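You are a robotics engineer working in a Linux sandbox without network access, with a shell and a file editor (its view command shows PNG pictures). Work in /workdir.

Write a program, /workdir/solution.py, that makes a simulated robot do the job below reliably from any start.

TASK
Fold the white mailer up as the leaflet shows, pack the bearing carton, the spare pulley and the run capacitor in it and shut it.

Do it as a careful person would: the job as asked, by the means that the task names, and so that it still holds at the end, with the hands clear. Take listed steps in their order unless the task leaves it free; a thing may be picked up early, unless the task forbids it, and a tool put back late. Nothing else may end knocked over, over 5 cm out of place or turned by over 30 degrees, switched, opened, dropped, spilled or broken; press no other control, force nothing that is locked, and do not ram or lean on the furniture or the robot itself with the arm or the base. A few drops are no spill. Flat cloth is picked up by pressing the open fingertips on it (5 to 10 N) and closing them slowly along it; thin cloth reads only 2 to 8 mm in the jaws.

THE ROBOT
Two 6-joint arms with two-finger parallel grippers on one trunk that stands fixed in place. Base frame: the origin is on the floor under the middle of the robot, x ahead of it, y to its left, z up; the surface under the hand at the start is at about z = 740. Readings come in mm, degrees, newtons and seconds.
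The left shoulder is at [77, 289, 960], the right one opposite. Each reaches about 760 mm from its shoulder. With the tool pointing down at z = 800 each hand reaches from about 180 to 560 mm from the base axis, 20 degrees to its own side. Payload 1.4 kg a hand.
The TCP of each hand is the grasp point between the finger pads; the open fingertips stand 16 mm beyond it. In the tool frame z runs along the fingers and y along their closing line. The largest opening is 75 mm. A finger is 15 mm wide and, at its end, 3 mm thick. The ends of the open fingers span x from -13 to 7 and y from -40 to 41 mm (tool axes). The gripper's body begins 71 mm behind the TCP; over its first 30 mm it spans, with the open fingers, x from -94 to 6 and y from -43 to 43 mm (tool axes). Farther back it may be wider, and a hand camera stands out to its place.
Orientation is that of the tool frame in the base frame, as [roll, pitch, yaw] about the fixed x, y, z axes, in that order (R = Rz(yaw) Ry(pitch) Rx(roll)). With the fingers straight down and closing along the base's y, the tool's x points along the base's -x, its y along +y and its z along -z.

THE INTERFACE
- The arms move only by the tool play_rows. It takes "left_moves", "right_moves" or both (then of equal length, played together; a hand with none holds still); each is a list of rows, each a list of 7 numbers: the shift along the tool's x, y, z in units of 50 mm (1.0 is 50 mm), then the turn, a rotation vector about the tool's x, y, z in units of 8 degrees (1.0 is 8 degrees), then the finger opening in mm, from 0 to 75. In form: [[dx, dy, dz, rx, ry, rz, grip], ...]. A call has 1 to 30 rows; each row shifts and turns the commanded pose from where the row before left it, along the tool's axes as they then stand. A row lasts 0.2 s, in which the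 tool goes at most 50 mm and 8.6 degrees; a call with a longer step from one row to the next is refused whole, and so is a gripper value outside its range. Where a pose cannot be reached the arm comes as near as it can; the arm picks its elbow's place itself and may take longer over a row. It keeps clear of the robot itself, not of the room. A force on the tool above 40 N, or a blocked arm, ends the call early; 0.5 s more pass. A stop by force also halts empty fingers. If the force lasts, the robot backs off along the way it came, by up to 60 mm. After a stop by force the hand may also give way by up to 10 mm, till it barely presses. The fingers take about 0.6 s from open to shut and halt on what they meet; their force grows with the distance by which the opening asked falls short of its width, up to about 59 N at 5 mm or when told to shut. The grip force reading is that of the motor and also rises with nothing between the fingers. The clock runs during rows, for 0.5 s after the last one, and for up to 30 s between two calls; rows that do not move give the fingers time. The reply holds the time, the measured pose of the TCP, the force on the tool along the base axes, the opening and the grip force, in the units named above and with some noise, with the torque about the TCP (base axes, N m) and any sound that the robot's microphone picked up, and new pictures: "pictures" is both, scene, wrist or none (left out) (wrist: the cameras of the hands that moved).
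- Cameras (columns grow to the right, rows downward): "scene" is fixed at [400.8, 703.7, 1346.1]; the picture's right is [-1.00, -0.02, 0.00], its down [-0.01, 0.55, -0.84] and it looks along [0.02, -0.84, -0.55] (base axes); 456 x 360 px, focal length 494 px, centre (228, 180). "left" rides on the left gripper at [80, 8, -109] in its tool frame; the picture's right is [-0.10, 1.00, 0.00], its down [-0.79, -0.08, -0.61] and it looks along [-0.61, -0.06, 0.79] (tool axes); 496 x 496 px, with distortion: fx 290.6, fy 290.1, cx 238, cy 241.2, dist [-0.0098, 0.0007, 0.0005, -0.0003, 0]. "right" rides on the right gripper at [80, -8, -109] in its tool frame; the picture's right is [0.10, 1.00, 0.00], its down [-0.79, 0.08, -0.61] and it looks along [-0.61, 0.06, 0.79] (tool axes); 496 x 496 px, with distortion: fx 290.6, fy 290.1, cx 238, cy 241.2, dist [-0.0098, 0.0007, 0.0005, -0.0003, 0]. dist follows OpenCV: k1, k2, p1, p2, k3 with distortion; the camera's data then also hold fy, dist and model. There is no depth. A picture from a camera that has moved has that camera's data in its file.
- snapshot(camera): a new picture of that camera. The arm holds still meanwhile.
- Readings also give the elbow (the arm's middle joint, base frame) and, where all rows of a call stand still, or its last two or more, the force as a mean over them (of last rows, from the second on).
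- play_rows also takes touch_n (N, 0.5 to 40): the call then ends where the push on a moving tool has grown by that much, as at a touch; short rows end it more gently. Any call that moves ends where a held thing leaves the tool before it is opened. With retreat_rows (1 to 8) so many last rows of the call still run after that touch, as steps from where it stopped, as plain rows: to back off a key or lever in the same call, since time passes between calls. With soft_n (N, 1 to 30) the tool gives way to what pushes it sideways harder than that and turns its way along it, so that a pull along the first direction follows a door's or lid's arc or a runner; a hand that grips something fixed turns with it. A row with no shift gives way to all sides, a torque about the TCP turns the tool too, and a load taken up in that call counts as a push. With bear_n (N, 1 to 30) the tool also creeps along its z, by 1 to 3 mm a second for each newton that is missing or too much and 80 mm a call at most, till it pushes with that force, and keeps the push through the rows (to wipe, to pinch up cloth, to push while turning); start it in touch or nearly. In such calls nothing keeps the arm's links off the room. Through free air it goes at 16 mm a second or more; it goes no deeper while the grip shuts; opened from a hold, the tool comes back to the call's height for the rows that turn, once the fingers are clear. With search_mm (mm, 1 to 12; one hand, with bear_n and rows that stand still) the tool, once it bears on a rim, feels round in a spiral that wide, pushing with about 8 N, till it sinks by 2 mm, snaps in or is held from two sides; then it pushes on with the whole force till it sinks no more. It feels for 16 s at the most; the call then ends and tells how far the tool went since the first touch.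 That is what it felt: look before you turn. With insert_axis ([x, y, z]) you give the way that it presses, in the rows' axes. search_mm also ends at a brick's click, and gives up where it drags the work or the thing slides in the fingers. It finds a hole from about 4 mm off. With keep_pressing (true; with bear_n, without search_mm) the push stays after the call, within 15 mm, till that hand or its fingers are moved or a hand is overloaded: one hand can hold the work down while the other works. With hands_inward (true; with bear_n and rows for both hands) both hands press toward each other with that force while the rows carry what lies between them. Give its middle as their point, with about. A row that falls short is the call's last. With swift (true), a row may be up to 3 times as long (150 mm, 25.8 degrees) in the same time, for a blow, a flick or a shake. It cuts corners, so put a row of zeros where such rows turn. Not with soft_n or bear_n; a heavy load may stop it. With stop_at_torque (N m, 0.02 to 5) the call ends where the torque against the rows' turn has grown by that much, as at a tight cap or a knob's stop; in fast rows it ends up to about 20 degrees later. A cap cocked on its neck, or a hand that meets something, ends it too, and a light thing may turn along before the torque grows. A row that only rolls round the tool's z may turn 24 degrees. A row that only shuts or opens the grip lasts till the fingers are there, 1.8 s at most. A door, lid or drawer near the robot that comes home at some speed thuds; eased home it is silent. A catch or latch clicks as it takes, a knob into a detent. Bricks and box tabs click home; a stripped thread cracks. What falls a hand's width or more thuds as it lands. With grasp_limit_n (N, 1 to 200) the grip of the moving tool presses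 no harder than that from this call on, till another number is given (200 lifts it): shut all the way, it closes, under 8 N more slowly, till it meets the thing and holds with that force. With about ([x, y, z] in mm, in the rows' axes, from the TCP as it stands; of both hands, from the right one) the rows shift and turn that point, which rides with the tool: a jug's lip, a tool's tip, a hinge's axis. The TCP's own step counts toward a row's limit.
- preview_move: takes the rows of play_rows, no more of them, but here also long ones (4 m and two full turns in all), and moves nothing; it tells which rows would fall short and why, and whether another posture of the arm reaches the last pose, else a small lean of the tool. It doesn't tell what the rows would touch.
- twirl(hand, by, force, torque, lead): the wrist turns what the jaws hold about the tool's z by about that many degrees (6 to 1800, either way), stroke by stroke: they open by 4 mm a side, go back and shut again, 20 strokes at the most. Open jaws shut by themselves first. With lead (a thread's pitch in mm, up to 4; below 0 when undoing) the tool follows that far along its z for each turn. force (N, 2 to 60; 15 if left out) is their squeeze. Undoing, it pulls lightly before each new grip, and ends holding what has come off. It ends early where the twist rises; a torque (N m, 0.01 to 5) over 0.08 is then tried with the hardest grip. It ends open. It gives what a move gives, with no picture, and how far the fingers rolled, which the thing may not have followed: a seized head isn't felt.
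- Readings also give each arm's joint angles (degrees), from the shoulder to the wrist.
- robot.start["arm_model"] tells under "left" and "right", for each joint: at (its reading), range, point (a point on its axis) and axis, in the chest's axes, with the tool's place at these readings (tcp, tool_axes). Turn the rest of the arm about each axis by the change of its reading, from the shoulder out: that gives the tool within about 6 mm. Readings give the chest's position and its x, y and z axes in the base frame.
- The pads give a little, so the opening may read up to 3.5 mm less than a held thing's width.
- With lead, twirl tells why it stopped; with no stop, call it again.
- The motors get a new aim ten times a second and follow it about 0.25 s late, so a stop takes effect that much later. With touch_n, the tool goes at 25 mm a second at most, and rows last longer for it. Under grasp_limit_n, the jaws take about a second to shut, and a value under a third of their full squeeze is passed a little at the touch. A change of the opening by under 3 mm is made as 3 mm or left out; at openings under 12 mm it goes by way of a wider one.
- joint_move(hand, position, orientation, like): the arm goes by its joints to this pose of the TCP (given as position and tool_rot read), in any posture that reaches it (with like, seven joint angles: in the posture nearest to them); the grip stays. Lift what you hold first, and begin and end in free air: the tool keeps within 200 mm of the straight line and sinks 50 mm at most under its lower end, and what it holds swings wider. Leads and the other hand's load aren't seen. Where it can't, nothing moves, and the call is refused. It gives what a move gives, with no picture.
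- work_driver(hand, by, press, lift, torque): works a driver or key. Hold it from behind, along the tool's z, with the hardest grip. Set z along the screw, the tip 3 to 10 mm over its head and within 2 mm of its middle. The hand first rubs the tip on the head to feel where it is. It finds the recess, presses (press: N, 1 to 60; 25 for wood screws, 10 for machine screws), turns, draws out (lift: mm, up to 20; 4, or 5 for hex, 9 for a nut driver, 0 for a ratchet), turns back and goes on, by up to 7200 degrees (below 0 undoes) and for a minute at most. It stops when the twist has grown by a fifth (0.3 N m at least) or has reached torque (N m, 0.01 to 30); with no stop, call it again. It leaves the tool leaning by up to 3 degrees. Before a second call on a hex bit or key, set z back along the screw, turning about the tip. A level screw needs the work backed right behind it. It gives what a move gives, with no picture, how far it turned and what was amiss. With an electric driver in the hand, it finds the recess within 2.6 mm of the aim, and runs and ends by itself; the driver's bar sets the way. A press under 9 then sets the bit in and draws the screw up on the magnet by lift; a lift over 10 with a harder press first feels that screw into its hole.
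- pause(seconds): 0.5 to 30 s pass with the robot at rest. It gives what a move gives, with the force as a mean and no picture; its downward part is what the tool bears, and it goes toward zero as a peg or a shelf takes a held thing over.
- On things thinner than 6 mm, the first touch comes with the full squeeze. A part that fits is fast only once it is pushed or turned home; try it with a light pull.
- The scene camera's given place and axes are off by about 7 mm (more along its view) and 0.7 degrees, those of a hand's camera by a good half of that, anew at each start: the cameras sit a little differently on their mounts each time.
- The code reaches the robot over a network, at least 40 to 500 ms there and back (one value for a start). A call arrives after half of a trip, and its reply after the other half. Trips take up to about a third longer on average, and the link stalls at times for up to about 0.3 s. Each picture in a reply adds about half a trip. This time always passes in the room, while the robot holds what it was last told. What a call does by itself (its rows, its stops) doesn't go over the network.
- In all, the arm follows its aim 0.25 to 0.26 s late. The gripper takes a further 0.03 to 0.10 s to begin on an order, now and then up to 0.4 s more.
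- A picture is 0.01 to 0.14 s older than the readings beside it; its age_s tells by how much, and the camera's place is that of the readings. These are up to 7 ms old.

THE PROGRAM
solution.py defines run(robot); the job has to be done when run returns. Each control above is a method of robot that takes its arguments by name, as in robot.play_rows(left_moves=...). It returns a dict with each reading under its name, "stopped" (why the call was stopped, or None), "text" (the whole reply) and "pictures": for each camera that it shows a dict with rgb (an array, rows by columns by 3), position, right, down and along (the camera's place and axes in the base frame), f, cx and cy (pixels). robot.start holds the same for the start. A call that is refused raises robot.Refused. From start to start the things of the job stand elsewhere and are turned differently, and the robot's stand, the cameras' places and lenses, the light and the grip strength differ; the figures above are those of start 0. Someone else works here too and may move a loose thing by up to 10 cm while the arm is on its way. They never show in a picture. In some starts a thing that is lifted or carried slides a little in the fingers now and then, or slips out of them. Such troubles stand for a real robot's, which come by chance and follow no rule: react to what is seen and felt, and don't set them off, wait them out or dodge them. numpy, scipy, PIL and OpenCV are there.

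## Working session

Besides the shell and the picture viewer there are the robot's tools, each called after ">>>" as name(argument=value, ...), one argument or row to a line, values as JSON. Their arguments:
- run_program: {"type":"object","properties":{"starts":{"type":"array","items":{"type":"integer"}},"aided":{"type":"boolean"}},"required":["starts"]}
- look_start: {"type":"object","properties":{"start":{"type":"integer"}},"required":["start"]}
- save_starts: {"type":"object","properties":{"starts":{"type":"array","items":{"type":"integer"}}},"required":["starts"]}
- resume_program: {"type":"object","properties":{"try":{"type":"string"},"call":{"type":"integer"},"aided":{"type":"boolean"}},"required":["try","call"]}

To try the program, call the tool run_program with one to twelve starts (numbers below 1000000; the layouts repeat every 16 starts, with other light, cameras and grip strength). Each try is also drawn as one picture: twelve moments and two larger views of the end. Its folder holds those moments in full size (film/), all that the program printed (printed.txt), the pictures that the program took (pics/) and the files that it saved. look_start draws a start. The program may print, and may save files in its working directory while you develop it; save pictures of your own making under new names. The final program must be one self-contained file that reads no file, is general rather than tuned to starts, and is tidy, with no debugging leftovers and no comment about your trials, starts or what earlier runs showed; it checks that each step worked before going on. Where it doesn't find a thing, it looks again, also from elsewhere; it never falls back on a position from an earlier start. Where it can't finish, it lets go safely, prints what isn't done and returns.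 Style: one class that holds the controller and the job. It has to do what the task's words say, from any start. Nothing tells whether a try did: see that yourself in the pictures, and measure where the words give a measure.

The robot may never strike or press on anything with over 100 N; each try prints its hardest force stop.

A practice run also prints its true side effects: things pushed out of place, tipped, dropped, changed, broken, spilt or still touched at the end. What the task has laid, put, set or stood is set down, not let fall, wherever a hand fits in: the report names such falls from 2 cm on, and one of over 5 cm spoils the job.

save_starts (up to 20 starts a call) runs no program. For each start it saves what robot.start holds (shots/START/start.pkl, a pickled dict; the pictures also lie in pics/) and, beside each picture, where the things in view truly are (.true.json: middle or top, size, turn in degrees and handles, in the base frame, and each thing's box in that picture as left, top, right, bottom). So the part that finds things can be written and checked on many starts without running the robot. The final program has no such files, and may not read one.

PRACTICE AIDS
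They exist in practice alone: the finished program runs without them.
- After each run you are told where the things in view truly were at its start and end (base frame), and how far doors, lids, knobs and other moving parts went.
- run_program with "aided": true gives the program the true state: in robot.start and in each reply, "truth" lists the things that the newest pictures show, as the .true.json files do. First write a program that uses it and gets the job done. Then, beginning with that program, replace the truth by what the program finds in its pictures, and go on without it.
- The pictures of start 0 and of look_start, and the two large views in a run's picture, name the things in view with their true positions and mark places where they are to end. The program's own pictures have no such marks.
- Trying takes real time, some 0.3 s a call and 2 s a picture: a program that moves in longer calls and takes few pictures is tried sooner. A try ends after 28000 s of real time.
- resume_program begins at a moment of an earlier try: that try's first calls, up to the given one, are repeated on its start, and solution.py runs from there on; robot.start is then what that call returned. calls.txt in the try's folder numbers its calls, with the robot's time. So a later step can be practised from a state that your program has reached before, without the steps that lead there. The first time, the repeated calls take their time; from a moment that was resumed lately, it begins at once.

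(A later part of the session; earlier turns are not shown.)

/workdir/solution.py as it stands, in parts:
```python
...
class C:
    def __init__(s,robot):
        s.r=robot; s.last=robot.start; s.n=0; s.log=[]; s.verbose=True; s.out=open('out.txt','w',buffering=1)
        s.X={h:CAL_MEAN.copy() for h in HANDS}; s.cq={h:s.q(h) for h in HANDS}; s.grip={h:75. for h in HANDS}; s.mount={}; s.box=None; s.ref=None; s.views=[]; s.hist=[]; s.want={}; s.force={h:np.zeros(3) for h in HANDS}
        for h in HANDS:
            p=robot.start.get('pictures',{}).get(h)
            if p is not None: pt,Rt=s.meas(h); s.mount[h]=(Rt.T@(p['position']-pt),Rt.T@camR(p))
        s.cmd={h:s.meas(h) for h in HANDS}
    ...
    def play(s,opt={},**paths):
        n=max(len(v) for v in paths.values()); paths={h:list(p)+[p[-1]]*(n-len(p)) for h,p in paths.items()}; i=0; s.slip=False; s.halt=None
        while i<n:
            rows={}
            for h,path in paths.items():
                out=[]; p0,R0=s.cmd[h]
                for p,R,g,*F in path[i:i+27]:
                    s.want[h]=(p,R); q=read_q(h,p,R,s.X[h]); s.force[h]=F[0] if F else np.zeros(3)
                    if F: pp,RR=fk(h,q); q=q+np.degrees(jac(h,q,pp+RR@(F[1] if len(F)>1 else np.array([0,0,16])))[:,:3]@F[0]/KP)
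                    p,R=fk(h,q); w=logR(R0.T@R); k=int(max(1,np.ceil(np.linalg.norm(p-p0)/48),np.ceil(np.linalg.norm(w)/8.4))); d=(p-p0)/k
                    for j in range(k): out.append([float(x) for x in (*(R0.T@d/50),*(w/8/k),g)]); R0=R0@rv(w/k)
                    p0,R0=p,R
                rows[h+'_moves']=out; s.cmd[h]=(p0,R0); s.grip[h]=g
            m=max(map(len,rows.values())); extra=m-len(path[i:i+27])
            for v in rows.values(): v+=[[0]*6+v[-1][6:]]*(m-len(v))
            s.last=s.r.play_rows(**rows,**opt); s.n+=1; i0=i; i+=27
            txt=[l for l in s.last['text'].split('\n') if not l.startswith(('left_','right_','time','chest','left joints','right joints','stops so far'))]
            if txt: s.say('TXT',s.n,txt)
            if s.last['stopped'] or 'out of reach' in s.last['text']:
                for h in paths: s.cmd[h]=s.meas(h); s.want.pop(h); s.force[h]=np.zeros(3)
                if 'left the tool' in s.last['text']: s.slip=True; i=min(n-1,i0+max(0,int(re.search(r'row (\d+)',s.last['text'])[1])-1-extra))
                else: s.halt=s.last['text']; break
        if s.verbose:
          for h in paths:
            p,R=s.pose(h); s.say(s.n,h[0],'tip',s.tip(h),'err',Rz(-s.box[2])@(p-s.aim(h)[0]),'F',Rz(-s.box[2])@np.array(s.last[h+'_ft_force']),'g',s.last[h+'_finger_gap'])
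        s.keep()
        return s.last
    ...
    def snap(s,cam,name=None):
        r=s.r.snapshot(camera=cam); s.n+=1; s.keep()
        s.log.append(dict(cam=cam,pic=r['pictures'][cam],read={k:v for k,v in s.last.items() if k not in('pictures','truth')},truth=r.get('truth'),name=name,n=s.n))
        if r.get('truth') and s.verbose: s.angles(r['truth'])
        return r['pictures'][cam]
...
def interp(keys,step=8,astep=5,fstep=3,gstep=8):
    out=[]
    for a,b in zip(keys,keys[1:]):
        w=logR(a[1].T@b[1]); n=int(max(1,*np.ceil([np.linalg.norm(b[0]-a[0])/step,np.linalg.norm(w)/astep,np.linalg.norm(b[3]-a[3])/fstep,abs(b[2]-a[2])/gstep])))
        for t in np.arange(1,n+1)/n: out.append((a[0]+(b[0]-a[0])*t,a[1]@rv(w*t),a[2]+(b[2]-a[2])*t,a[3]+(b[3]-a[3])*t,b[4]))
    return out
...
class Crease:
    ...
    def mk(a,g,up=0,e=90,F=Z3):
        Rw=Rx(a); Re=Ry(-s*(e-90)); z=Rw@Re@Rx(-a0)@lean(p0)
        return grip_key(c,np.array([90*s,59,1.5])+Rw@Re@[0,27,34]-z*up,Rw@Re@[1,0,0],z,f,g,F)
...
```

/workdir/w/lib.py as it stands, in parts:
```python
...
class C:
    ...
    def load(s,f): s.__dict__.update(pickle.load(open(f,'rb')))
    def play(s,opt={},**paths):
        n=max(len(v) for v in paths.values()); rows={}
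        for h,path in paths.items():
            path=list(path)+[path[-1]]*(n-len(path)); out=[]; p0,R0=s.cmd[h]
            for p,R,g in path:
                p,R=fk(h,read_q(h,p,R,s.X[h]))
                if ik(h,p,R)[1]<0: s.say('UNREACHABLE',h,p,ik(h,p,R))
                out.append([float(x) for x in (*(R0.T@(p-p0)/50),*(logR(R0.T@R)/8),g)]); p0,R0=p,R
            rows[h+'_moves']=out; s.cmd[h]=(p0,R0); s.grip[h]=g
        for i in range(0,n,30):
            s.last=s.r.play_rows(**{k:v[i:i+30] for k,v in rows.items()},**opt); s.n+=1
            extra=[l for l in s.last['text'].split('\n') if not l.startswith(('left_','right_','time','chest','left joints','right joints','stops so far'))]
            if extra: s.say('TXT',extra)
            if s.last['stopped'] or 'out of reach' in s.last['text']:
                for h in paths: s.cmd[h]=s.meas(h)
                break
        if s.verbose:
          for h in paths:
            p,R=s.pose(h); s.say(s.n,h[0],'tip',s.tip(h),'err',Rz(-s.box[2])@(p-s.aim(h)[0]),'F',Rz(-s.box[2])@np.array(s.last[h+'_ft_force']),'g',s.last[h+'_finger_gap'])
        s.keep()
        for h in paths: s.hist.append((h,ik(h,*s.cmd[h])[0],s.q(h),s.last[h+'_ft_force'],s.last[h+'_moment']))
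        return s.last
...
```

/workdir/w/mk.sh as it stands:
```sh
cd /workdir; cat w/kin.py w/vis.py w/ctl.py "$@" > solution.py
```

```bash
cd /workdir; mkdir -p p
cat > p/base.py <<'E'
"""Fold the white mailer, pack the three parts in it and shut it.

Lengths are in mm, angles in degrees, forces in N.  The mailer's own frame has its origin in the
middle of the floor panel, X to the right, Y towards the lid and Z up.
"""
import re
from collections import namedtuple
from functools import lru_cache

import cv2
import numpy as np
from scipy.ndimage import map_coordinates
from scipy.optimize import least_squares
from scipy.spatial.transform import Rotation

HANDS = ('left', 'right')
OTHER = {'left': 'right', 'right': 'left'}
SIDE = {'left': -1, 'right': 1}
TABLE = 740.0
CARD = 3.0
EX, EY, UP = np.eye(3)
ZERO = np.zeros(3)


# ---------------------------------------------------------------- rotations

def cos(a):
    return np.cos(np.radians(a))


def sin(a):
    return np.sin(np.radians(a))


def unit(v):
    return np.asarray(v, float) / np.linalg.norm(v)


def cross(a, b):
    return np.array([a[1] * b[2] - a[2] * b[1], a[2] * b[0] - a[0] * b[2], a[0] * b[1] - a[1] * b[0]])


def turn(vector):
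    """Matrix of a rotation vector."""
    return cv2.Rodrigues(np.radians(np.asarray(vector, float)))[0]


def turn_of(R):
    """Rotation vector of a matrix."""
    return Rotation.from_matrix(R).as_rotvec(degrees=True)


def axes(along, across):
    """Tool axes with the fingers pointing one way and closing as near as may be along another."""
    z = unit(along)
    y = unit(across - z * (across @ z))
    return np.array([cross(y, z), y, z]).T


def wrap(a):
    return (a + 180) % 360 - 180


# ---------------------------------------------------------------- arms

SHOULDER = {'left': np.array([60, 300, 960.0]), 'right': np.array([60, -300, 960.0])}
JOINT_LOW = np.array([-148, -88, -75, -88, -88, -118.0])
JOINT_HIGH = np.array([148, 118, 85, 88, 88, 118.0])
STIFFNESS = np.array([65, 75, 60, 13, 11, 8.0])  # N m / rad
FLANGE = np.array([[0, 0, 1.0], [0, 1, 0], [-1, 0, 0]])
WRIST_TO_TCP = np.array([44, 0, 166.3])
TIP = np.array([-3, 0, 16.0])
OPEN = 75.0

# How an arm differs from its readings: camera shift (3) and turn (3), joint offsets (6),
# shift (3) and tilt (2) of the arm's foot, sag of two wrist joints (2).
ERROR_MEAN = np.r_[np.zeros(17), 0.8, 1.7]
ERROR_SPREAD = np.array([2, 2, 2.5, .5, .5, .5, 1.5, 1, 1, 4, 2, 2, 15, 15, 10, .7, .7, .3, .4])

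Chain = namedtuple('Chain', 'p R shoulder elbow forearm wrist pitch_axis')


def chain(hand, q):
    """Forward kinematics."""
    yaw = turn(UP * q[0])
    side = yaw[:, 1]
    shoulder = SHOULDER[hand] + 20 * yaw[:, 0]
    elbow = shoulder + yaw @ turn(EY * q[1]) @ (0, 0, 264)
    forearm = elbow + yaw @ turn(EY * (q[1] + q[2])) @ (245, 0, 60)
    R = yaw @ turn(EY * (q[1] + q[2] + q[3]))
    wrist = forearm + 74 * R[:, 0]
    R = R @ turn(UP * q[4]) @ turn(EX * q[5]) @ FLANGE
    return Chain(wrist + R @ WRIST_TO_TCP, R, shoulder, elbow, forearm, wrist, side)


def joints(hand, p, R):
    """Inverse kinematics: the joint angles, and the mm by which the arm could stretch farther."""
    w = p - R @ WRIST_TO_TCP - SHOULDER[hand]
    yaw = np.degrees(np.arctan2(w[1], w[0]))
    M = turn(-UP * yaw) @ R @ FLANGE.T
    pitch = np.arctan2(-M[2, 0], M[0, 0])
    if pitch < -np.pi / 2:
        pitch += 2 * np.pi
    r = np.hypot(w[0], w[1]) - 20 - 74 * np.cos(pitch)
    z = w[2] + 74 * np.sin(pitch)
    upper, lower, span = 264.0, 252.24, np.hypot(r, z)
    bend = np.arccos(min(1, max(-1, (span ** 2 - upper ** 2 - lower ** 2) / (2 * upper * lower))))
    q1 = np.degrees(np.arctan2(r, z) - np.arctan2(lower * np.sin(bend), upper + lower * np.cos(bend)))
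    q2 = np.degrees(bend) - 76.24
    q4 = np.degrees(np.arcsin(min(1, max(-1, M[1, 0]))))
    q5 = np.degrees(np.arctan2(-M[1, 2], M[1, 1]))
    return np.array([yaw, q1, q2, np.degrees(pitch) - q1 - q2, q4, q5]), 512 - span


def give(hand, q, force, at):
    """Joint angles by which the aim must lead for the tool point `at` to push with a force."""
    c = chain(hand, q)
    point = c.p + c.R @ at
    hinges = ((UP, SHOULDER[hand]), (c.pitch_axis, c.shoulder), (c.pitch_axis, c.elbow), (c.pitch_axis, c.forearm),
              (cross((c.wrist - c.forearm) / 74, c.pitch_axis), c.wrist), (c.R[:, 2], c.wrist))
    return np.degrees([cross(axis, point - on) @ force / 1000 for axis, on in hinges] / STIFFNESS)


def joint_errors(hand, q, error):
    """Offsets of the joints, with the sag of the wrist under the hand's weight."""
    c = chain(hand, q)
    centre = c.wrist + c.R @ (5, 0, 75)
    pitch = cross(0.7 * (centre - c.forearm) + 0.6 * (c.wrist - c.forearm), -UP) @ c.pitch_axis
    side = cross(0.7 * (centre - c.wrist), -UP) @ cross((c.wrist - c.forearm) / 74, c.pitch_axis)
    return error[6:12] + 9.81e-3 * np.array([0, 0, 0, error[17] * pitch, error[18] * side, 0])


def true_pose(hand, q, error):
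    """Where the tool truly is at these joint readings."""
    c = chain(hand, q + joint_errors(hand, q, error))
    foot, tilt = SHOULDER[hand] - 40 * UP, turn((error[15], error[16], 0))
    return tilt @ (c.p - foot) + foot + error[12:15], tilt @ c.R


def reading_for(hand, p, R, error):
    """The joint readings at which the tool truly is at a pose, and the stretch that is left."""
    foot, tilt = SHOULDER[hand] - 40 * UP, turn((error[15], error[16], 0))
    q, stretch = joints(hand, tilt.T @ (p - foot - error[12:15]) + foot, tilt.T @ R)
    return q - joint_errors(hand, q - error[6:12], error), stretch


def finger_balls():
    """One finger as balls (x, y, z, radius) in the tool frame, its pad at y = 0."""
    balls = []
    for height, count in ((2, 2), (9, 3), (18, 3), (29, 4), (42, 4), (57, 4)):
        r = 1.5 + 0.177 * height
        balls += [(x, r, 16 - height, r) for x in np.linspace(7 - r, r - 13 - height, count)]
    return np.array(balls)


FINGER = finger_balls()
FINGERS = 2 * len(FINGER)
HAND = np.array([(x, y, -87, 19) for x in (-76, -44, -12) for y in (-25, 0, 25)]
                + [(-44, 0, -118, 33), (-44, 0, -145, 33), (80, 0, -109, 19), (50, 0, -114, 12), (20, 0, -118, 14)])


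def arm_balls(hand, p, R, grip):
    """The whole arm as balls (x, y, z, radius): fingers, hand, wrist, forearm."""
    c = chain(hand, joints(hand, p, R)[0])
    finger = FINGER + (0, grip / 2, 0, 0)
    tool = np.vstack([finger, finger * (1, -1, 1, 1), HAND])
    tool[:, :3] = tool[:, :3] @ R.T + p
    links = [(*c.wrist, 36), (*(c.wrist + c.forearm) / 2, 36), (*c.forearm, 38)]
    links += [(*(c.forearm + (c.elbow - c.forearm) * t), 36) for t in (0.2, 0.4, 0.6, 0.8, 1)]
    return np.vstack([tool, links])


# ---------------------------------------------------------------- the mailer

Panel = namedtuple('Panel', 'parent hinge out outline')


def blank():
    """The panels as they lie in the flat blank: parent, a point of the crease, the way out, outline."""
    def rectangle(x0, x1, y0, y1):
        return [(x0, y0), (x1, y0), (x1, y1), (x0, y1)]

    corner = [(77.6, 237), (77.6, 273), (74.8, 283.5), (67, 291.3), (56.5, 294.2)]
    panels = {
        'floor': (None, (0, 0), (0, 0), rectangle(-93.3, 93.3, -59, 59)),
        'front': ('floor', (0, -59), (0, -1), rectangle(-90, 90, -121.6, -59)),
        'back': ('floor', (0, 59), (0, 1), rectangle(-90, 90, 59, 121.9)),
        'lid': ('back', (0, 121.9), (0, 1), rectangle(-82, 82, 121.9, 237)),
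        'tuck': ('lid', (0, 237), (0, 1), corner + [(-x, y) for x, y in corner[::-1]]),
    }
    ear = [(90, 62), (144.5, 66), (144.5, 104.5), (119.7, 118), (90, 120.2)]
    wing = [(82, 124.5), (96, 128.2), (106.5, 135), (117.5, 146), (126.2, 157.7), (136.1, 173.5), (136.1, 211.8), (82, 231)]
    for side, s in SIDE.items():
        for name, parent, x, outline in (
                ('front ear', 'front', 90, [(x, -y) for x, y in ear]),
                ('back ear', 'back', 90, ear),
                ('outer', 'floor', 93.3, rectangle(93.3, 156.3, -60.3, 60.3)),
                ('top', f'{side} outer', 156.3, rectangle(156.3, 163.1, -56.4, 56.4)),
                ('inner', f'{side} top', 163.1, [(163.1, -56.2), (224, -53.2), (224, 53.2), (163.1, 56.2)]),
                ('wing', 'lid', 82, wing)):
            panels[f'{side} {name}'] = (parent, (s * x, 0), (s, 0), [(s * x, y) for x, y in outline])
    result = {}
    for name, (parent, hinge, out, outline) in panels.items():
        outline = np.array(outline, float)
        if cv2.contourArea(outline.astype('f4'), True) < 0:
            outline = outline[::-1]
        result[name] = Panel(parent, np.r_[hinge, 0.0], np.r_[out, 0.0], outline)
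    return result


def borders(outline, count=10):
    """A convex outline as lines (nx, ny, offset) with the outside positive."""
    step = np.roll(outline, -1, 0) - outline
    normal = step[:, ::-1] * (1, -1) / np.linalg.norm(step, axis=1)[:, None]
    return np.resize(np.c_[normal, -np.sum(normal * outline, 1)], (count, 3))


PANELS = blank()
INDEX = {name: i for i, name in enumerate(PANELS)}
BORDERS = np.array([borders(panel.outline) for panel in PANELS.values()])
# A shape is the mailer's place on the table, its tilt (right side up) and the angle of each crease.
FLAT = dict.fromkeys(['x', 'y', 'yaw', 'tilt', *list(PANELS)[1:]], 0.0)


@lru_cache(512)
def _frames(values):
    shape = dict(zip(FLAT, values))
    yaw, tilt = turn(UP * shape['yaw']), turn(-EY * shape['tilt'])
    edge = -EX * 93.3 * np.sign(shape['tilt'])
    Rs = [yaw @ tilt]
    ts = [yaw @ (edge - tilt @ edge) + (shape['x'], shape['y'], TABLE + CARD / 2)]
    for name, panel in list(PANELS.items())[1:]:
        R, t = Rs[INDEX[panel.parent]], ts[INDEX[panel.parent]]
        fold = turn(cross(panel.out, UP) * shape[name])
        Rs.append(R @ fold)
        ts.append(t + R @ (panel.hinge - fold @ panel.hinge))
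    return np.array(Rs), np.array(ts)


def frames(shape):
    """For all panels, the turns and shifts that take blank coordinates to the base frame."""
    return _frames(tuple(shape[name] for name in FLAT))


def frame(shape, name):
    Rs, ts = frames(shape)
    return Rs[INDEX[name]], ts[INDEX[name]]


def panel_gaps(shape, points):
    """Distances (panels by points) from the card."""
    Rs, ts = frames(shape)
    local = (points[None] - ts[:, None]) @ Rs
    outside = (local[..., :2] @ BORDERS[..., :2].transpose(0, 2, 1) + BORDERS[:, None, :, 2]).max(2)
    return np.hypot(np.maximum(outside, 0), local[..., 2]) - CARD / 2


def block_gaps(points, centre, R, half):
    """Signed distances from a block."""
    d = np.abs((points - centre) @ R) - half
    return np.linalg.norm(np.maximum(d, 0), axis=1) + np.minimum(d.max(1), 0)


# A waypoint: true pose of the TCP, opening, the force to push with, the tool point that pushes,
# and how the mailer's shape then differs from the present one.
Key = namedtuple('Key', 'p R grip force at change')


def key_at(point, R, grip, force=ZERO, at=TIP, change=None):
    """The waypoint that puts the tool point `at` on a point."""
    return Key(point - R @ at, R, grip, force, np.asarray(at, float), change or {})


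def backed(key, distance=0.0, up=0.0):
    """The waypoint drawn back along the fingers and raised, pushing on nothing."""
    return key._replace(p=key.p - key.R[:, 2] * distance + UP * up, force=ZERO)


def between(keys, step, angle=5, force=3, grip=8):
    """Waypoints in small steps from the first key on through the others."""
    path = []
    for a, b in zip(keys, keys[1:]):
        w = turn_of(a.R.T @ b.R)
        count = int(np.ceil(max(1, np.linalg.norm(b.p - a.p) / step, np.linalg.norm(w) / angle,
                                np.linalg.norm(b.force - a.force) / force, abs(b.grip - a.grip) / grip)))
        for t in np.arange(1, count + 1) / count:
            path.append(b._replace(p=a.p + (b.p - a.p) * t, R=a.R @ turn(w * t), grip=a.grip + (b.grip - a.grip) * t,
                                   force=a.force + (b.force - a.force) * t))
    return path

E
cat > p/ctl.py <<'E'

class Stuck(Exception):
    """A step could not be done."""


class MailerJob:
    """The controller of both arms and the job that they do."""

    def __init__(self, robot):
        self.robot = robot
        self.reply = robot.start
        self.random = np.random.default_rng(0)
        self.error = {hand: ERROR_MEAN.copy() for hand in HANDS}
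        self.command = {hand: self.read_pose(hand) for hand in HANDS}
        self.key = {hand: self.here(hand, OPEN) for hand in HANDS}
        self.shape = dict(FLAT)
        self.blocks = {}

    # ------------------------------------------------------------ readings

    def read_pose(self, hand):
        R = Rotation.from_euler('xyz', self.reply[f'{hand}_tool_rot'], degrees=True).as_matrix()
        return np.array(self.reply[f'{hand}_position'], float), R

    def read_joints(self, hand):
        return joints(hand, *self.read_pose(hand))[0]

    def here(self, hand, grip=None):
        """Where the hand truly is, as a waypoint."""
        p, R = true_pose(hand, self.read_joints(hand), self.error[hand])
        return Key(p, R, self.key[hand].grip if grip is None else grip, ZERO, TIP, {})

    def gap(self, hand):
        return self.reply[f'{hand}_finger_gap']

    def shaped(self, change):
        return {**self.shape, **change}

    def on(self, panel, point, change={}):
        """A point of a panel, given as in the flat blank, in the base frame."""
        R, t = frame(self.shaped(change), panel)
        return R @ point + t

    # ------------------------------------------------------------ moving

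    def aim(self, hand, key):
        """The joint angles to command for a waypoint, and the degrees of room that the joints have left."""
        q, stretch = reading_for(hand, key.p, key.R, self.error[hand])
        if key.force.any():
            q = q + give(hand, q, key.force, key.at)
        return q, min((q - JOINT_LOW).min(), (JOINT_HIGH - q).min(), stretch / 2, (q[2] + 68) / 2)

    def rows(self, hand, path):
        """Rows for play_rows along a path, and the waypoint that each one heads for."""
        rows, heads = [], []
        p, R = self.command[hand]
        for i, key in enumerate(path):
            goal = chain(hand, self.aim(hand, key)[0])
            w = turn_of(R.T @ goal.R)
            count = int(np.ceil(max(1, np.linalg.norm(goal.p - p) / 48, np.linalg.norm(w) / 8.4)))
            shift, w = (goal.p - p) / count, w / count
            for _ in range(count):
                rows.append([float(v) for v in (*(R.T @ shift / 50), *(w / 8), np.clip(key.grip, 0, OPEN))])
                p, R = p + shift, R @ turn(w)
                heads.append((i, p, R))
        return rows, heads

    def play(self, hand, path, **options):
        """Follow a path.  Returns False where a force or the arm's reach ended it early."""
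        while path:
            rows, heads = self.rows(hand, path)
            rows, heads = rows[:30], heads[:30]
            done = heads[-1][0] + (len(heads) < 30 or heads[-1][0] == len(path) - 1 and False)
            self.reply = self.robot.play_rows(**{f'{hand}_moves': rows}, **options)
        return True
E
python3 - <<'E'
s=open('/workdir/p/ctl.py').read()
i=s.index('    def play(')
s=s[:i]+'''    def call(self, control, **arguments):
        try:
            self.reply = getattr(self.robot, control)(**arguments)
        except self.robot.Refused as refusal:
            raise Stuck(f'{control} was refused: {refusal}') from None

    def anchor(self, hand):
        """After a stop, give the arm an aim that is known exactly: the pose that it has."""
        self.command[hand] = self.read_pose(hand)
        self.key[hand] = self.here(hand)
        try:
            self.call('joint_move', hand=hand, position=self.reply[f'{hand}_position'],
                      orientation=self.reply[f'{hand}_tool_rot'], like=self.reply[f'{hand}_joint angles'])
        except Stuck:
            pass

    def play(self, hand, path, **options):
        """Follow a path.  Returns False where a force or the arm's reach ended it early."""
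        rows, heads = self.rows(hand, path)
        for first in range(0, len(rows), 30):
            part = heads[first:first + 30]
            self.call('play_rows', **{f'{hand}_moves': rows[first:first + 30]}, **options)
            self.key[hand], self.command[hand] = path[part[-1][0]], part[-1][1:]
            text = self.reply['text']
            if self.reply['stopped'] or 'out of reach' in text:
                self.anchor(hand)
                slipped = re.search(r'row (\\d+).*left the tool', text)
                if not slipped:
                    return False
                return self.play(hand, path[part[min(int(slipped[1]), len(part)) - 1][0]:], **options)
        return True

    def move(self, hand, keys, step=8, hold=0, shut=False, **options):
        """Go through waypoints in straight lines; with `shut` the jaws squeeze all the way."""
        path = between([self.key[hand], *keys], step)
        path += path[-1:] * hold
        if not shut:
            return self.play(hand, path, **options)
        done = self.play(hand, [key._replace(grip=0) if not self.squeezing else key for key in path], **options)
        return done

    def squeeze(self, hand, force):
        """Shut the jaws where they are; returns the opening at which they halt."""
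        self.play(hand, [self.key[hand]._replace(grip=0)] * 3, grasp_limit_n=force)
        return self.gap(hand)

    # ------------------------------------------------------------ planning

    def clearance(self, hand, key, touch=()):
        """The least gap between the arm and anything that it is not meant to touch."""
        balls = arm_balls(hand, key.p, key.R, key.grip)
        points, radii = balls[:, :3], balls[:, 3]
        card = panel_gaps(self.shaped(key.change), points) - radii
        table = points[:, 2] - radii - TABLE
        for name in touch:
            (table if name == 'table' else card[INDEX[name]])[:FINGERS] = 99
        gaps = [card.min(), table.min(), (block_gaps(points, (60, 0, 875), np.eye(3), (120, 410, 22)) - radii).min() - 8]
        gaps += [(block_gaps(points, *block) - radii).min() for name, block in self.blocks.items() if name not in touch]
        other = self.key[OTHER[hand]]
        other = arm_balls(OTHER[hand], other.p, other.R, other.grip)
        gaps.append((np.linalg.norm(points[:, None] - other[:, :3], axis=2) - radii[:, None] - other[:, 3]).min() - 8)
        return min(gaps)

    def trouble(self, hand, keys, touch):
        """How far waypoints fall short of a comfortable reach and clearance, and the worst of both."""
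        rooms = np.array([self.aim(hand, key)[1] for key in keys])
        gaps = np.array([self.clearance(hand, key, touch) for key in keys])
        cost = np.sum(np.maximum(7 - rooms, 0) ** 2) + np.sum(np.maximum(12 - gaps, 0) ** 2) / 4
        return cost + 8 * np.sum(np.maximum(2 - rooms, 0) ** 2 + np.maximum(2 - gaps, 0) ** 2), min(rooms.min(), gaps.min() + 4)

    def plan(self, hand, make, ranges, touch=(), flips=(1, -1), tries=90):
        """Choose the free values of a move.

        `make(flip, *values)` gives its waypoints; each range is (lowest, liked best, highest).
        Returns the cost, the room that is left and the arguments for `make`.
        """
        low, liked, high = np.array(ranges, float).T

        def judge(flip, values):
            cost, room = self.trouble(hand, make(flip, *values), touch)
            return cost + 30 * np.sum(((values - liked) / (high - low + 1e-9)) ** 2), room, (flip, *values)

        found = [judge(flip, liked) for flip in flips]
        if min(found)[0] > 1:
            found += [judge(flip, self.random.uniform(low, high)) for flip in flips for _ in range(tries // 5)]
            best = min(found)
            for spread in np.geomspace(0.3, 0.02, tries):
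                flip, *values = best[2]
                step = self.random.normal(0, spread, len(low)) * (high - low) * (self.random.random(len(low)) < 0.7)
                best = min(best, judge(flip, np.clip(values + step, low, high)))
            found.append(best)
        return min(found)

    def choose(self, hand, what, make, ranges, touch=(), **options):
        """The arguments of the best move; raises Stuck where there is none."""
        cost, room, values = self.plan(hand, make, ranges, touch, **options)
        if room < 0:
            cost, room, values = min((cost, room, values), self.plan(hand, make, ranges, touch, **{**options, 'tries': 300}))
        if room < 0:
            raise Stuck(f'the {hand} hand finds no way to {what}')
        return values

    def route(self, hand, goal):
        """A path through free air to a waypoint, by the joints."""
        def key_of(q):
            return goal._replace(force=ZERO, change={}, **dict(zip('pR', true_pose(hand, q, self.error[hand]))))

        def line(a, b, step):
            count = int(np.abs((b - a) * (1.3, 1.3, 1, .7, .6, .4)).max() / step) + 1
            return [a + (b - a) * t for t in np.arange(1, count + 1) / count]

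        ends = [self.aim(hand, key._replace(force=ZERO))[0] for key in (self.key[hand], goal)]
        tight = [self.clearance(hand, key_of(q)) - 2 for q in ends]

        def free(a, b):
            for q in line(a, b, 2.5):
                need = min(15, *(gap + np.abs(q - end).max() * 0.7 for gap, end in zip(tight, ends)))
                if self.clearance(hand, key_of(q)) < need:
                    return False
            return True

        trees = [[(ends[0],)], [(ends[1],)]]
        nodes = ends if free(*ends) else None
        for attempt in range(600):
            if nodes is not None:
                break
            grown, far = trees[attempt % 2], trees[1 - attempt % 2]
            branch = grown[self.random.integers(len(grown))]
            step = self.random.normal(0, 1, 6) * (12, 12, 12, 18, 18, 25) + (0, -8, -4, 4, 0, 0) + (far[0][0] - branch[-1]) * 0.2
            q = np.clip(branch[-1] + step, JOINT_LOW + (60, 30, 12, 4, 4, 4), JOINT_HIGH - (60, 4, 4, 4, 4, 4))
            if free(branch[-1], q):
                grown.append((*branch, q))
                near = min(far, key=lambda other: np.abs(other[-1] - q).sum())
                if free(q, near[-1]):
                    nodes = [*grown[-1], *near[::-1]][::1 - 2 * (attempt % 2)]
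        if nodes is None:
            raise Stuck(f'the {hand} hand finds no free way')
        path, i = [], 0
        while i < len(nodes) - 1:
            j = next(j for j in range(len(nodes) - 1, i, -1) if j == i + 1 or free(nodes[i], nodes[j]))
            path += [key_of(q) for q in line(nodes[i], nodes[j], 3.5)]
            i = j
        return path

    def travel(self, hand, goal):
        if not self.play(hand, self.route(hand, goal)):
            raise Stuck(f'the {hand} arm was stopped on its way')
'''
s=s.replace('''        path = between([self.key[hand], *keys], step)
        path += path[-1:] * hold
        if not shut:
            return self.play(hand, path, **options)
        done = self.play(hand, [key._replace(grip=0) if not self.squeezing else key for key in path], **options)
        return done
''','''        start = self.key[hand]._replace(grip=keys[0].grip) if shut else self.key[hand]
        path = between([start, *keys], step)
        path += path[-1:] * hold
        return self.play(hand, [key._replace(grip=0) for key in path] if shut else path, **options)
''')
open('/workdir/p/ctl.py','w').write(s)
E
```

```text
(no output)
```

```bash
cd /workdir; python3 - <<'E'
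s=open('/workdir/p/ctl.py').read()
a=s.index('    def move(self'); b=s.index('    # ------------------------------------------------------------ planning')
s=s[:a]+'''    def move(self, hand, keys, step=8, hold=0, **options):
        """Go through waypoints in straight lines, and stay for some rows at the last."""
        path = between([self.key[hand], *keys], step)
        return self.play(hand, path + path[-1:] * hold, **options)

    def squeeze(self, hand, force):
        """Shut the jaws and keep them squeezing; returns the opening at which they halt."""
        self.squeezing[hand] = True
        self.play(hand, [self.key[hand]], grasp_limit_n=force)
        self.play(hand, [self.key[hand]] * 2)
        self.key[hand] = self.key[hand]._replace(grip=self.gap(hand))
        return self.gap(hand)

    def let_go(self, hand, keys, **options):
        """Stop squeezing, and go through waypoints."""
        self.squeezing[hand] = False
        return self.move(hand, keys, **options)

'''+s[b:]
s=s.replace("""                rows.append([float(v) for v in (*(R.T @ shift / 50), *(w / 8), np.clip(key.grip, 0, OPEN))])""",
"""                rows.append([float(v) for v in (*(R.T @ shift / 50), *(w / 8), grip)])""")
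s=s.replace("""            shift, w = (goal.p - p) / count, w / count
""","""            shift, w = (goal.p - p) / count, w / count
            grip = 0 if self.squeezing[hand] else np.clip(key.grip, 0, OPEN)
""")
s=s.replace("""        self.shape = dict(FLAT)
""","""        self.squeezing = dict.fromkeys(HANDS, False)
        self.holding = {}
        self.shape = dict(FLAT)
""")
open('/workdir/p/ctl.py','w').write(s)
E
cat > p/job.py <<'E'

    # ------------------------------------------------------------ folding a flap that lies on the table

    def pinch_key(self, flap, flip, spot, pitch, r, z, roll, grip, press=0.0, share=0.0):
        """The jaws astride a crease: the inner fingertip r beyond it and z over the table, rolled inward.

        That finger presses the parent panel down; the outer one bears a share of the force.
        """
        panel = PANELS[flap]
        R, t = frame(self.shape, 'floor')
        out = R @ panel.out
        crease = R @ (panel.hinge + spot * np.abs(cross(panel.out, UP))) + t - UP * CARD / 2
        tool = turn(cross(out, UP) * roll) @ axes(-UP, flip * out) @ turn(EY * pitch)
        tip = np.array([-3 - 7 * np.clip(pitch / 5, -1, 1), -flip * (grip / 2 + 3 * np.clip(roll / 10, 0, 1)), 16])
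        key = key_at(crease + out * r + UP * z, tool, grip, -UP * press, tip)
        return key._replace(at=tip * (1, 1 - 2 * share, 1))

    def prise(self, hand, key, length, angle):
        """Pinch a low flap's edge against the anchored finger and roll the hand, which bends it up."""
        edge, height = length * cos(angle) + 1.5 * sin(angle), length * sin(angle)
        anchor, start, top = OPEN - edge - 4.5, np.interp(angle, (5, 15), (-2.3, 2)), 20 if angle < 3 else 48
        self.travel(hand, key(-anchor, height + 25, start, OPEN))
        self.move(hand, [key(-anchor, 4, start, OPEN), key(-anchor, 3, start, OPEN, 20, 0.125 * (angle < 7))], hold=1)
        gap = self.squeeze(hand, 14)
        if gap > edge - 8:
            anchor, rise = max(gap - edge, 0), height - gap * sin(start)
            gaps = np.arange(5, gap + 0.1, 0.5)

            def rolled(a):
                reach = np.hypot(gaps * cos(a) - rise * sin(a) - anchor, gaps * sin(a) + rise * cos(a))
                return key(-anchor, 3, a, gaps[np.abs(reach - length).argmin()], 20)

            self.move(hand, [rolled(a) for a in (*np.linspace(start, top, 7)[1:], top, *np.linspace(top, min(top, 25), 4))])
            start = 20
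        self.let_go(hand, [key(-anchor, 3, start, OPEN, 20), key(-anchor, 6, start / 2, OPEN), key(-anchor, 70, 5, OPEN)])

    def close_over(self, hand, key, length, angle, goal):
        """With one finger anchored, draw a raised flap up and over with the other."""
        anchor, top = min(OPEN - length * cos(angle) - 1.5 * sin(angle) - 4, length + 3), 48
        goal = min(goal, 90 + top + np.degrees(np.arcsin(min(1, (anchor * cos(top) - 3) / length))) if anchor > 25 else 128)
        self.travel(hand, key(-anchor, length * sin(angle) + 22, 2, OPEN))
        self.move(hand, [key(-anchor, 4, 2, OPEN), key(-anchor, 3, 2, OPEN, 20)], hold=1)
        keys = []
        for a in np.linspace(angle, goal, 14)[1:]:
            roll = np.clip(a - max(angle, 45), 2, top)
            b = a - roll
            beyond = length * cos(b) + 1.5 * sin(b) if b < 90 else (1.5 + anchor * sin(roll) * cos(b)) / sin(b)
            keys.append(key(-anchor, 3, roll, min(OPEN, anchor * cos(roll) + beyond + 1.5 * sin(roll)), 20))
        self.move(hand, keys, hold=2, grasp_limit_n=20)
        self.move(hand, [key(-anchor, 3, top - 10, max(45, keys[-1].grip), 20), key(-anchor, 3, 10, OPEN, 20),
                         key(-anchor, 6, 2, OPEN), key(-anchor, length + 25, 2, OPEN)])

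    def fold_lying(self, hand, flap, spots, rest):
        """Overbend a flap whose parent lies on the table until it stays at an angle."""
        panel = PANELS[flap]
        length = ((panel.outline - panel.hinge[:2]) @ panel.out[:2]).max()

        def make(flip, spot, pitch):
            return [self.pinch_key(flap, flip, spot, pitch, *pose)
                    for pose in ((-10, 3, -2, OPEN, 20), (-15, 3, 48, 55, 20), (-55, 3, 2, OPEN, 20), (-55, 3, 48, 12, 20))]

        for _ in range(12):
            angle = self.shape[flap]
            if angle > rest - 5:
                return
            values = self.choose(hand, f'fold the {flap}', make, [spots, (-25, 0, 25)], ('table', *PANELS))

            def key(*pose):
                return self.pinch_key(flap, *values, *pose)

            if angle < 27:
                self.prise(hand, key, length, max(angle, 0))
            else:
                self.close_over(hand, key, length, angle, (rest + 8.3) / 0.59 + 3)
            self.observe(hand)
        raise Stuck(f'the {flap} does not stay up')

    # ------------------------------------------------------------ holding the card by its faces

    def grip_key(self, panel, point, come, flip, grip, change={}, force=ZERO):
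        """The fingertips on both faces of a panel; `come` is the side that they come from, as an angle in the blank."""
        R, t = frame(self.shaped(change), panel)
        return key_at(R @ (*point, 0) + t, axes(-R @ (cos(come), sin(come), 0), flip * R[:, 2]), grip, force, TIP, change)

    def take(self, hand, key, thickness, opening=40):
        """Shut the jaws on a panel; tells whether they hold it."""
        key = key._replace(grip=opening, force=ZERO)
        self.travel(hand, backed(key, 55))
        self.move(hand, [key], hold=1)
        if abs(self.squeeze(hand, 200) - thickness) < 4:
            return True
        self.leave(hand, opening)
        return False

    def leave(self, hand, opening=40):
        """Let a panel go and draw the hand back."""
        key = self.key[hand]._replace(grip=opening, force=ZERO)
        self.holding.pop(hand, None)
        self.let_go(hand, [self.key[hand]._replace(force=ZERO), key, key, backed(key, 55)], step=15)

    def raise_back(self, hand, side, keep):
        """Turn the back wall upright by one of its ears, and if asked go on holding it down."""
        s, ear = SIDE[side], f'{side} back ear'
        start, bent = self.shape['back'], self.shape[ear]

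        def make(flip, slant, skew):
            keys = [self.grip_key(ear, (s * 122, 90), 90 - s * slant, flip, 3, {'back': a, ear: e}, -UP * f)
                    for a, e, f in np.linspace((start, bent, 0), (91, 90 + skew, 3), 7)]
            return [backed(keys[0], 55)._replace(grip=40), *keys]

        values = self.choose(hand, 'raise the back wall', make, [(10, 45, 90), (-15, 0, 8)], (ear, 'back'))
        keys = make(*values)
        if not self.take(hand, keys[1], CARD):
            raise Stuck('the back ear was not caught')
        self.move(hand, keys[2:], hold=1)
        self.shape.update(keys[-1].change)
        if keep:
            self.holding[hand] = (ear, (s * 122, 90), 90 - s * values[1], values[0])
            self.steady(hand)
        else:
            self.move(hand, keys[-2:3:-1])
            self.leave(hand)
            self.observe(hand)

    def steady(self, hand, tilt=0.0, press=8.0):
        """With the hand that holds the mailer, press it down, level or tilted."""
        self.move(hand, [self.grip_key(*self.holding[hand], self.key[hand].grip, {'tilt': tilt}, -UP * press)], hold=1)
        self.shape['tilt'] = tilt

    def shift_box(self, hand, place):
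        """Slide the mailer to another place by its front wall."""
        start = np.array([self.shape[name] for name in ('x', 'y', 'yaw')])
        places = [dict(zip(('x', 'y', 'yaw'), p), front=self.shape['front'] + 2) for p in np.linspace(start, place, 5)]

        def make(flip, spot, slant):
            keys = [self.grip_key('front', (spot, -97), slant - 90, flip, 3, change) for change in places]
            return [backed(keys[0], 55)._replace(grip=40), *keys]

        keys = make(*self.choose(hand, 'slide the mailer', make, [(-60, 0, 60), (-45, 0, 45)], ('front',)))
        if not self.take(hand, keys[1], CARD):
            raise Stuck('the front wall was not caught')
        self.move(hand, keys[2:], step=10, hold=2)
        self.shape.update(places[-1])
        self.leave(hand)
        self.observe(hand)

    # ------------------------------------------------------------ ears, wings and side walls

    def fold_round(self, hand, flap, heights):
        """Sweep a standing flap round with one finger and squeeze it flat against its parent."""
        panel = PANELS[flap]
        R, t = frame(self.shape, panel.parent)
        out, inward = R @ panel.out, R[:, 2]
        up = R[:, 1] * np.sign(heights[1])

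        def make(flip, height, lean, nod):
            hinge = R @ (panel.hinge + EY * height) + t
            tool = axes(inward * sin(nod) - (up * cos(lean) + out * sin(lean)) * cos(nod), flip * inward)

            def key(angle, radius, grip, push):
                force = (inward * cos(angle) - out * sin(angle)) * push
                return key_at(hinge + (out * cos(angle) + inward * sin(angle)) * radius, tool, grip, force,
                              TIP + EY * flip * grip / 2, {flap: max(self.shape[flap], angle + 10)})

            start = min(self.shape[flap], 70) - 42
            keys = [key(a, 40, OPEN, np.clip(a / 80, 0, 1.3)) for a in np.linspace(start, 118, 7)]
            shut, wide = key(168, 30, 9, 0), key(125, 42, OPEN, 0)
            return [backed(keys[0], 50), *keys, shut, wide, backed(wide, 60)._replace(change={flap: 95})]

        values = self.choose(hand, f'fold the {flap}', make, [heights, (-10, 20, 70), (-25, 0, 25)], (flap, panel.parent))
        first, *keys, wide, last = make(*values)
        self.travel(hand, first)
        self.move(hand, keys, hold=2, grasp_limit_n=20)
        self.check(hand)
        self.move(hand, [wide, last])
        self.observe(hand)

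    def roll_side(self, hand):
        """Get a finger under a side flap, push it up and over the ears, and squeeze its tabs home."""
        s, holder = SIDE[hand], OTHER[hand]
        outer, top, inner = (f'{hand} {part}' for part in ('outer', 'top', 'inner'))
        floor, centre = frame(self.shape, 'floor')
        ears = {f'{hand} front ear': 90, f'{hand} back ear': 90}

        def make(flip, spot, low_lean, low_pitch, pitch):
            def key(point, lean, nod, grip, change, force=ZERO):
                tool = axes(floor @ (-s * sin(lean) * cos(nod), sin(nod), -cos(lean) * cos(nod)),
                            floor @ (flip * s * cos(lean), 0, -flip * sin(lean)))
                return key_at(point, tool, grip, force, TIP - EY * flip * (grip / 2 + 1.5), change)

            def bent(wall, bend):
                return {outer: wall, top: bend / 2, inner: bend / 2, **ears}

            keys = [key(floor @ (s * x, spot, z) + centre, low_lean, low_pitch, 0, {'tilt': s * 8})
                    for x, z in ((255, 25), (238, 8), (204, 8))]
            for wall, bend, r, part, grip, push in ((25, 10, 45, 0.1, 0, 0.5), (50, 25, 42, 0.3, 0, 1), (75, 45, 40, 0.6, 0, 2),
                                                    (90, 70, 38, 0.9, 30, 2.5), (90, 100, 40, 1, OPEN, 3), (90, 135, 48, 1, 62, 3)):
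                R, t = frame(self.shaped(bent(wall, bend)), inner)
                keys.append(key(R @ (s * (163 + r), spot, -3) + t, low_lean * (1 - part), low_pitch + (pitch - low_pitch) * part,
                                grip, bent(wall, bend), R[:, 2] * push))
            shut, wide = (key(floor @ (s * (88.5 - grip / 2), spot, 28) + centre, 0, pitch, grip, bent(90, 180)) for grip in (12, 40))
            return [*keys, shut, backed(wide, 60)]

        values = self.choose(hand, f'roll the {hand} wall', make, [(-20, 0, 20), (40, 52, 65), (-10, 20, 50), (0, 28, 50)],
                             (outer, top, inner, 'table', *ears))
        keys = make(*values)
        self.travel(hand, keys[0])
        self.steady(holder, s * 8, 3)
        self.check(hand)
        self.move(hand, keys[1:3])
        self.steady(holder)
        self.check(hand)
        for k in keys[3:-1]:
            self.move(hand, [k], grasp_limit_n=200)
            self.check(hand)
        self.squeeze(hand, 200)
        self.check(hand)
        self.leave(hand)
        self.observe(hand)
E
cat > p/dev.py <<'E'


import pickle, json, traceback
np.set_printoptions(precision=1, suppress=True, linewidth=200)
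def things(t):
    if isinstance(t, dict): t = t.get('things', t)
    return {x['name'].replace('white mailer ', ''): x for x in t or []}
TNAME = {'front': 'front wall', 'back': 'back wall', 'lid': 'lid', 'tuck': 'tuck flap'}
for _s in HANDS:
    TNAME.update({f'{_s} front ear': f'{_s} front ear', f'{_s} back ear': f'{_s} back ear', f'{_s} outer': f'{_s} outer wall', f'{_s} top': f'{_s} wall top', f'{_s} inner': f'{_s} inner wall', f'{_s} wing': f'{_s} lid wing'})
ITEMS = ('bearing carton', 'spare pulley', 'run capacitor')
def short(n): return ''.join(w[0] for w in n.split()) if ' ' in n else n
class Dev(MailerJob):
    SKIP = ('robot', 'reply', 'out', 'log', 'truth')
    def __init__(self, robot):
        self.n = 0; self.out = open('out.txt', 'w', buffering=1); self.log = []; self.ref = None
        super().__init__(robot)
    def say(self, *a): print(*a, file=self.out)
    def keep(self): pickle.dump({k: (v if k != 'key' else {h: tuple(x) for h, x in v.items()}) for k, v in self.__dict__.items() if k not in self.SKIP}, open(f'st{self.n}.pkl', 'wb'))
    def load(self, f):
        self.__dict__.update(pickle.load(open(f, 'rb'))); self.key = {h: Key(*x) for h, x in self.key.items()}
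    def call(self, control, **a):
        self.keep()
        try: super().call(control, **a)
        except Stuck as e: self.say('REFUSED', self.n, e); raise
        finally: self.n += 1
        txt = [l for l in self.reply['text'].split('\n') if not l.startswith(('left_', 'right_', 'time', 'chest', 'left joints', 'right joints', 'stops so far'))]
        if txt and control != 'snapshot': self.say('TXT', self.n, txt)
    def plan(self, hand, *a, **k):
        r = super().plan(hand, *a, **k); self.say('  plan', hand[0], np.array(r[:2]), np.array(r[2])); return r
    def snap(self, cam):
        self.keep(); r = self.robot.snapshot(camera=cam); self.n += 1
        self.log.append(dict(cam=cam, pic=r['pictures'][cam], read={k: v for k, v in self.reply.items() if k not in ('pictures', 'truth')}, truth=r.get('truth'), n=self.n, error=dict(self.error), ref=self.ref, shape=dict(self.shape)))
        return things(r.get('truth'))
    def local(self, p):
        R, t = frame(self.shaped({'tilt': 0}), 'floor'); return (p - t) @ R + (0, 0, 1.5)
    def check(self, hand, cams=None):
        T = {}
        for cam in cams or (hand, OTHER[hand]): T.update(self.snap(cam))
        k = self.here(hand); g = self.gap(hand); R = frame(self.shaped({'tilt': 0}), 'floor')[0]; m = T.get('white mailer', {})
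        self.say('#', self.n, hand[0], 'tips', *[self.local(k.p + k.R @ (TIP + EY * s * g / 2)).round().astype(int) for s in (1, -1)], 'err', ((k.p - self.key[hand].p) @ R).round().astype(int), f"g{g:.0f}/{self.reply[hand + '_grasp_force']:.0f}", m.get('centre'), m.get('yaw'), m.get('tilt'),
                 ' '.join(f"{short(n)}={T[t]['now']:.0f}" for n, t in TNAME.items() if t in T and abs(T[t]['now']) > 0.9))
        return T
    def observe(self, hand):
        T = self.check(hand, (hand, OTHER[hand], 'scene'))
        for n, t in TNAME.items():
            if t in T: self.shape[n] = T[t]['now']
        R = turn(UP * self.ref[2]); cal = lambda p: R @ np.array(p, float) + (*self.ref[:2], 0)
        A, B = [], []
        for n, t in TNAME.items():
            if t in T:
                Rs, ts = frame({**self.shape, 'x': 0, 'y': 0, 'yaw': 0, 'tilt': 0}, n); P = PANELS[n]
                mid = np.r_[P.hinge[:2] + np.abs(cross(P.out, UP))[:2] * (P.outline.min(0) + P.outline.max(0)) / 2, 0]
                if 'wing' not in n and 'ear' not in n: A.append((Rs @ mid + ts)[:2]); B.append(cal(T[t]['pivot'])[:2])
        if len(A) > 2:
            A, B = np.array(A) @ (1, 1j), np.array(B) @ (1, 1j); r = np.sum((B - B.mean()) * np.conj(A - A.mean())); r /= abs(r); c = B.mean() - r * A.mean()
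            self.shape.update(x=c.real, y=c.imag, yaw=np.degrees(np.angle(r)))
        for n in ITEMS:
            if n in T: self.blocks[n] = (cal(T[n]['centre']), turn(UP * (T[n]['yaw'] + self.ref[2])), np.array(T[n]['size']) / 2)
        self.keep()
    def finish(self):
        self.keep(); self.say('n', self.n); pickle.dump(self.log, open('log.pkl', 'wb'))
    def old(self, f, box0, true0, leaflet):
        st = pickle.load(open(f, 'rb')); self.error = st['X']; self.n = st['n']; self.mount = st['mount']
        d = box0[2] - true0[2]; self.ref = np.r_[np.array(box0[:2]) - turn(UP * d)[:2, :2] @ true0[:2], d]
        self.blocks['leaflet'] = (np.array(leaflet[:3], float), turn(UP * leaflet[3]) @ turn(-EX * 15), np.array([210, 8, 150]))
        for h in HANDS:
            self.key[h] = self.here(h, self.gap(h)); self.anchor(h)
def run(robot):
    c = Dev(robot)
    try: exp(c)
    except Exception: c.say(traceback.format_exc()[-700:])
    c.finish()
E
cat > p/mk.sh <<'E'
cd /workdir; cat p/base.py p/ctl.py p/job.py p/dev.py "$@" > solution.py; python3 -m py_compile solution.py
E
cat > p/x1.py <<'E'
def exp(c):
    st=pickle.load(open('/workdir/runs/004_start0/st35.pkl','rb'))
    c.old('/workdir/runs/004_start0/st35.pkl',st['box'],[374,-138,-129.],[583,-465,883,-135]); c.observe('right'); c.say(c.shape['x'],c.shape['y'],c.shape['yaw'],st['box'])
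    c.fold_lying('right','front',(-60,-40,-20),82)
    c.fold_lying('right','left back ear',(78,85,92),85)
    c.raise_back('right','left',False)
E
sh p/mk.sh p/x1.py; grep -h -o '"name": "leaflet[^}]*' -r runs/*/pics/*.true.json shots/*/pics/*.true.json 2>/dev/null| head -3; python3 - <<'E'
import pickle
L=pickle.load(open('/workdir/runs/021_start0/log.pkl','rb'))
for l in L[-1:]:
    t=l['truth']; t=t.get('things',t) if isinstance(t,dict) else t
    for x in t:
        if 'leaf' in x['name'] or 'tuck' in x['name'] or 'wing' in x['name']: print(x)
E
```

```text
{'name': 'white mailer right lid wing', 'centre': [555.0, -268.0, 742.0], 'handles': [[562.0, -293.0, 742.0]], 'moves': 'turns', 'axis': [-0.98, 0.22, 0.0], 'pivot': [558.0, -245.0, 742.0], 'now': 0.8, 'shut_open': [90.0, 0.0]}
{'name': 'white mailer tuck flap', 'centre': [661.0, -184.0, 742.0], 'handles': [[681.0, -188.0, 742.0]], 'moves': 'turns', 'axis': [-0.22, -0.98, 0.0], 'pivot': [634.0, -178.0, 742.0], 'now': -0.0, 'shut_open': [90.0, 0.0]}
{'name': 'white mailer left lid wing', 'centre': [602.0, -62.0, 742.0], 'handles': [[619.0, -43.0, 742.0]], 'moves': 'turns', 'axis': [0.98, -0.22, 0.0], 'pivot': [594.0, -85.0, 742.0], 'now': 0.3, 'shut_open': [90.0, 0.0]}
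{'name': 'leaflet', 'centre': [588.0, -470.0, 883.0], 'size': [420.0, 145.0, 287.0], 'yaw': -136.0, 'tilt': 0, 'foot_top_z': [740.0, 1027.0]}
```

```bash
cd /workdir; python3 - <<'E'
s=open('p/dev.py').read()
s=s.replace("(np.array(leaflet[:3], float), turn(UP * leaflet[3]) @ turn(-EX * 15), np.array([210, 8, 150]))","(leaflet[:3] - 25 * turn(UP * leaflet[3])[:, 1], turn(UP * leaflet[3]) @ turn(-EX * 15), np.array([210, 15, 150]))")
open('p/dev.py','w').write(s)
E
sh p/mk.sh p/x1.py
```

```text
(no output)
```

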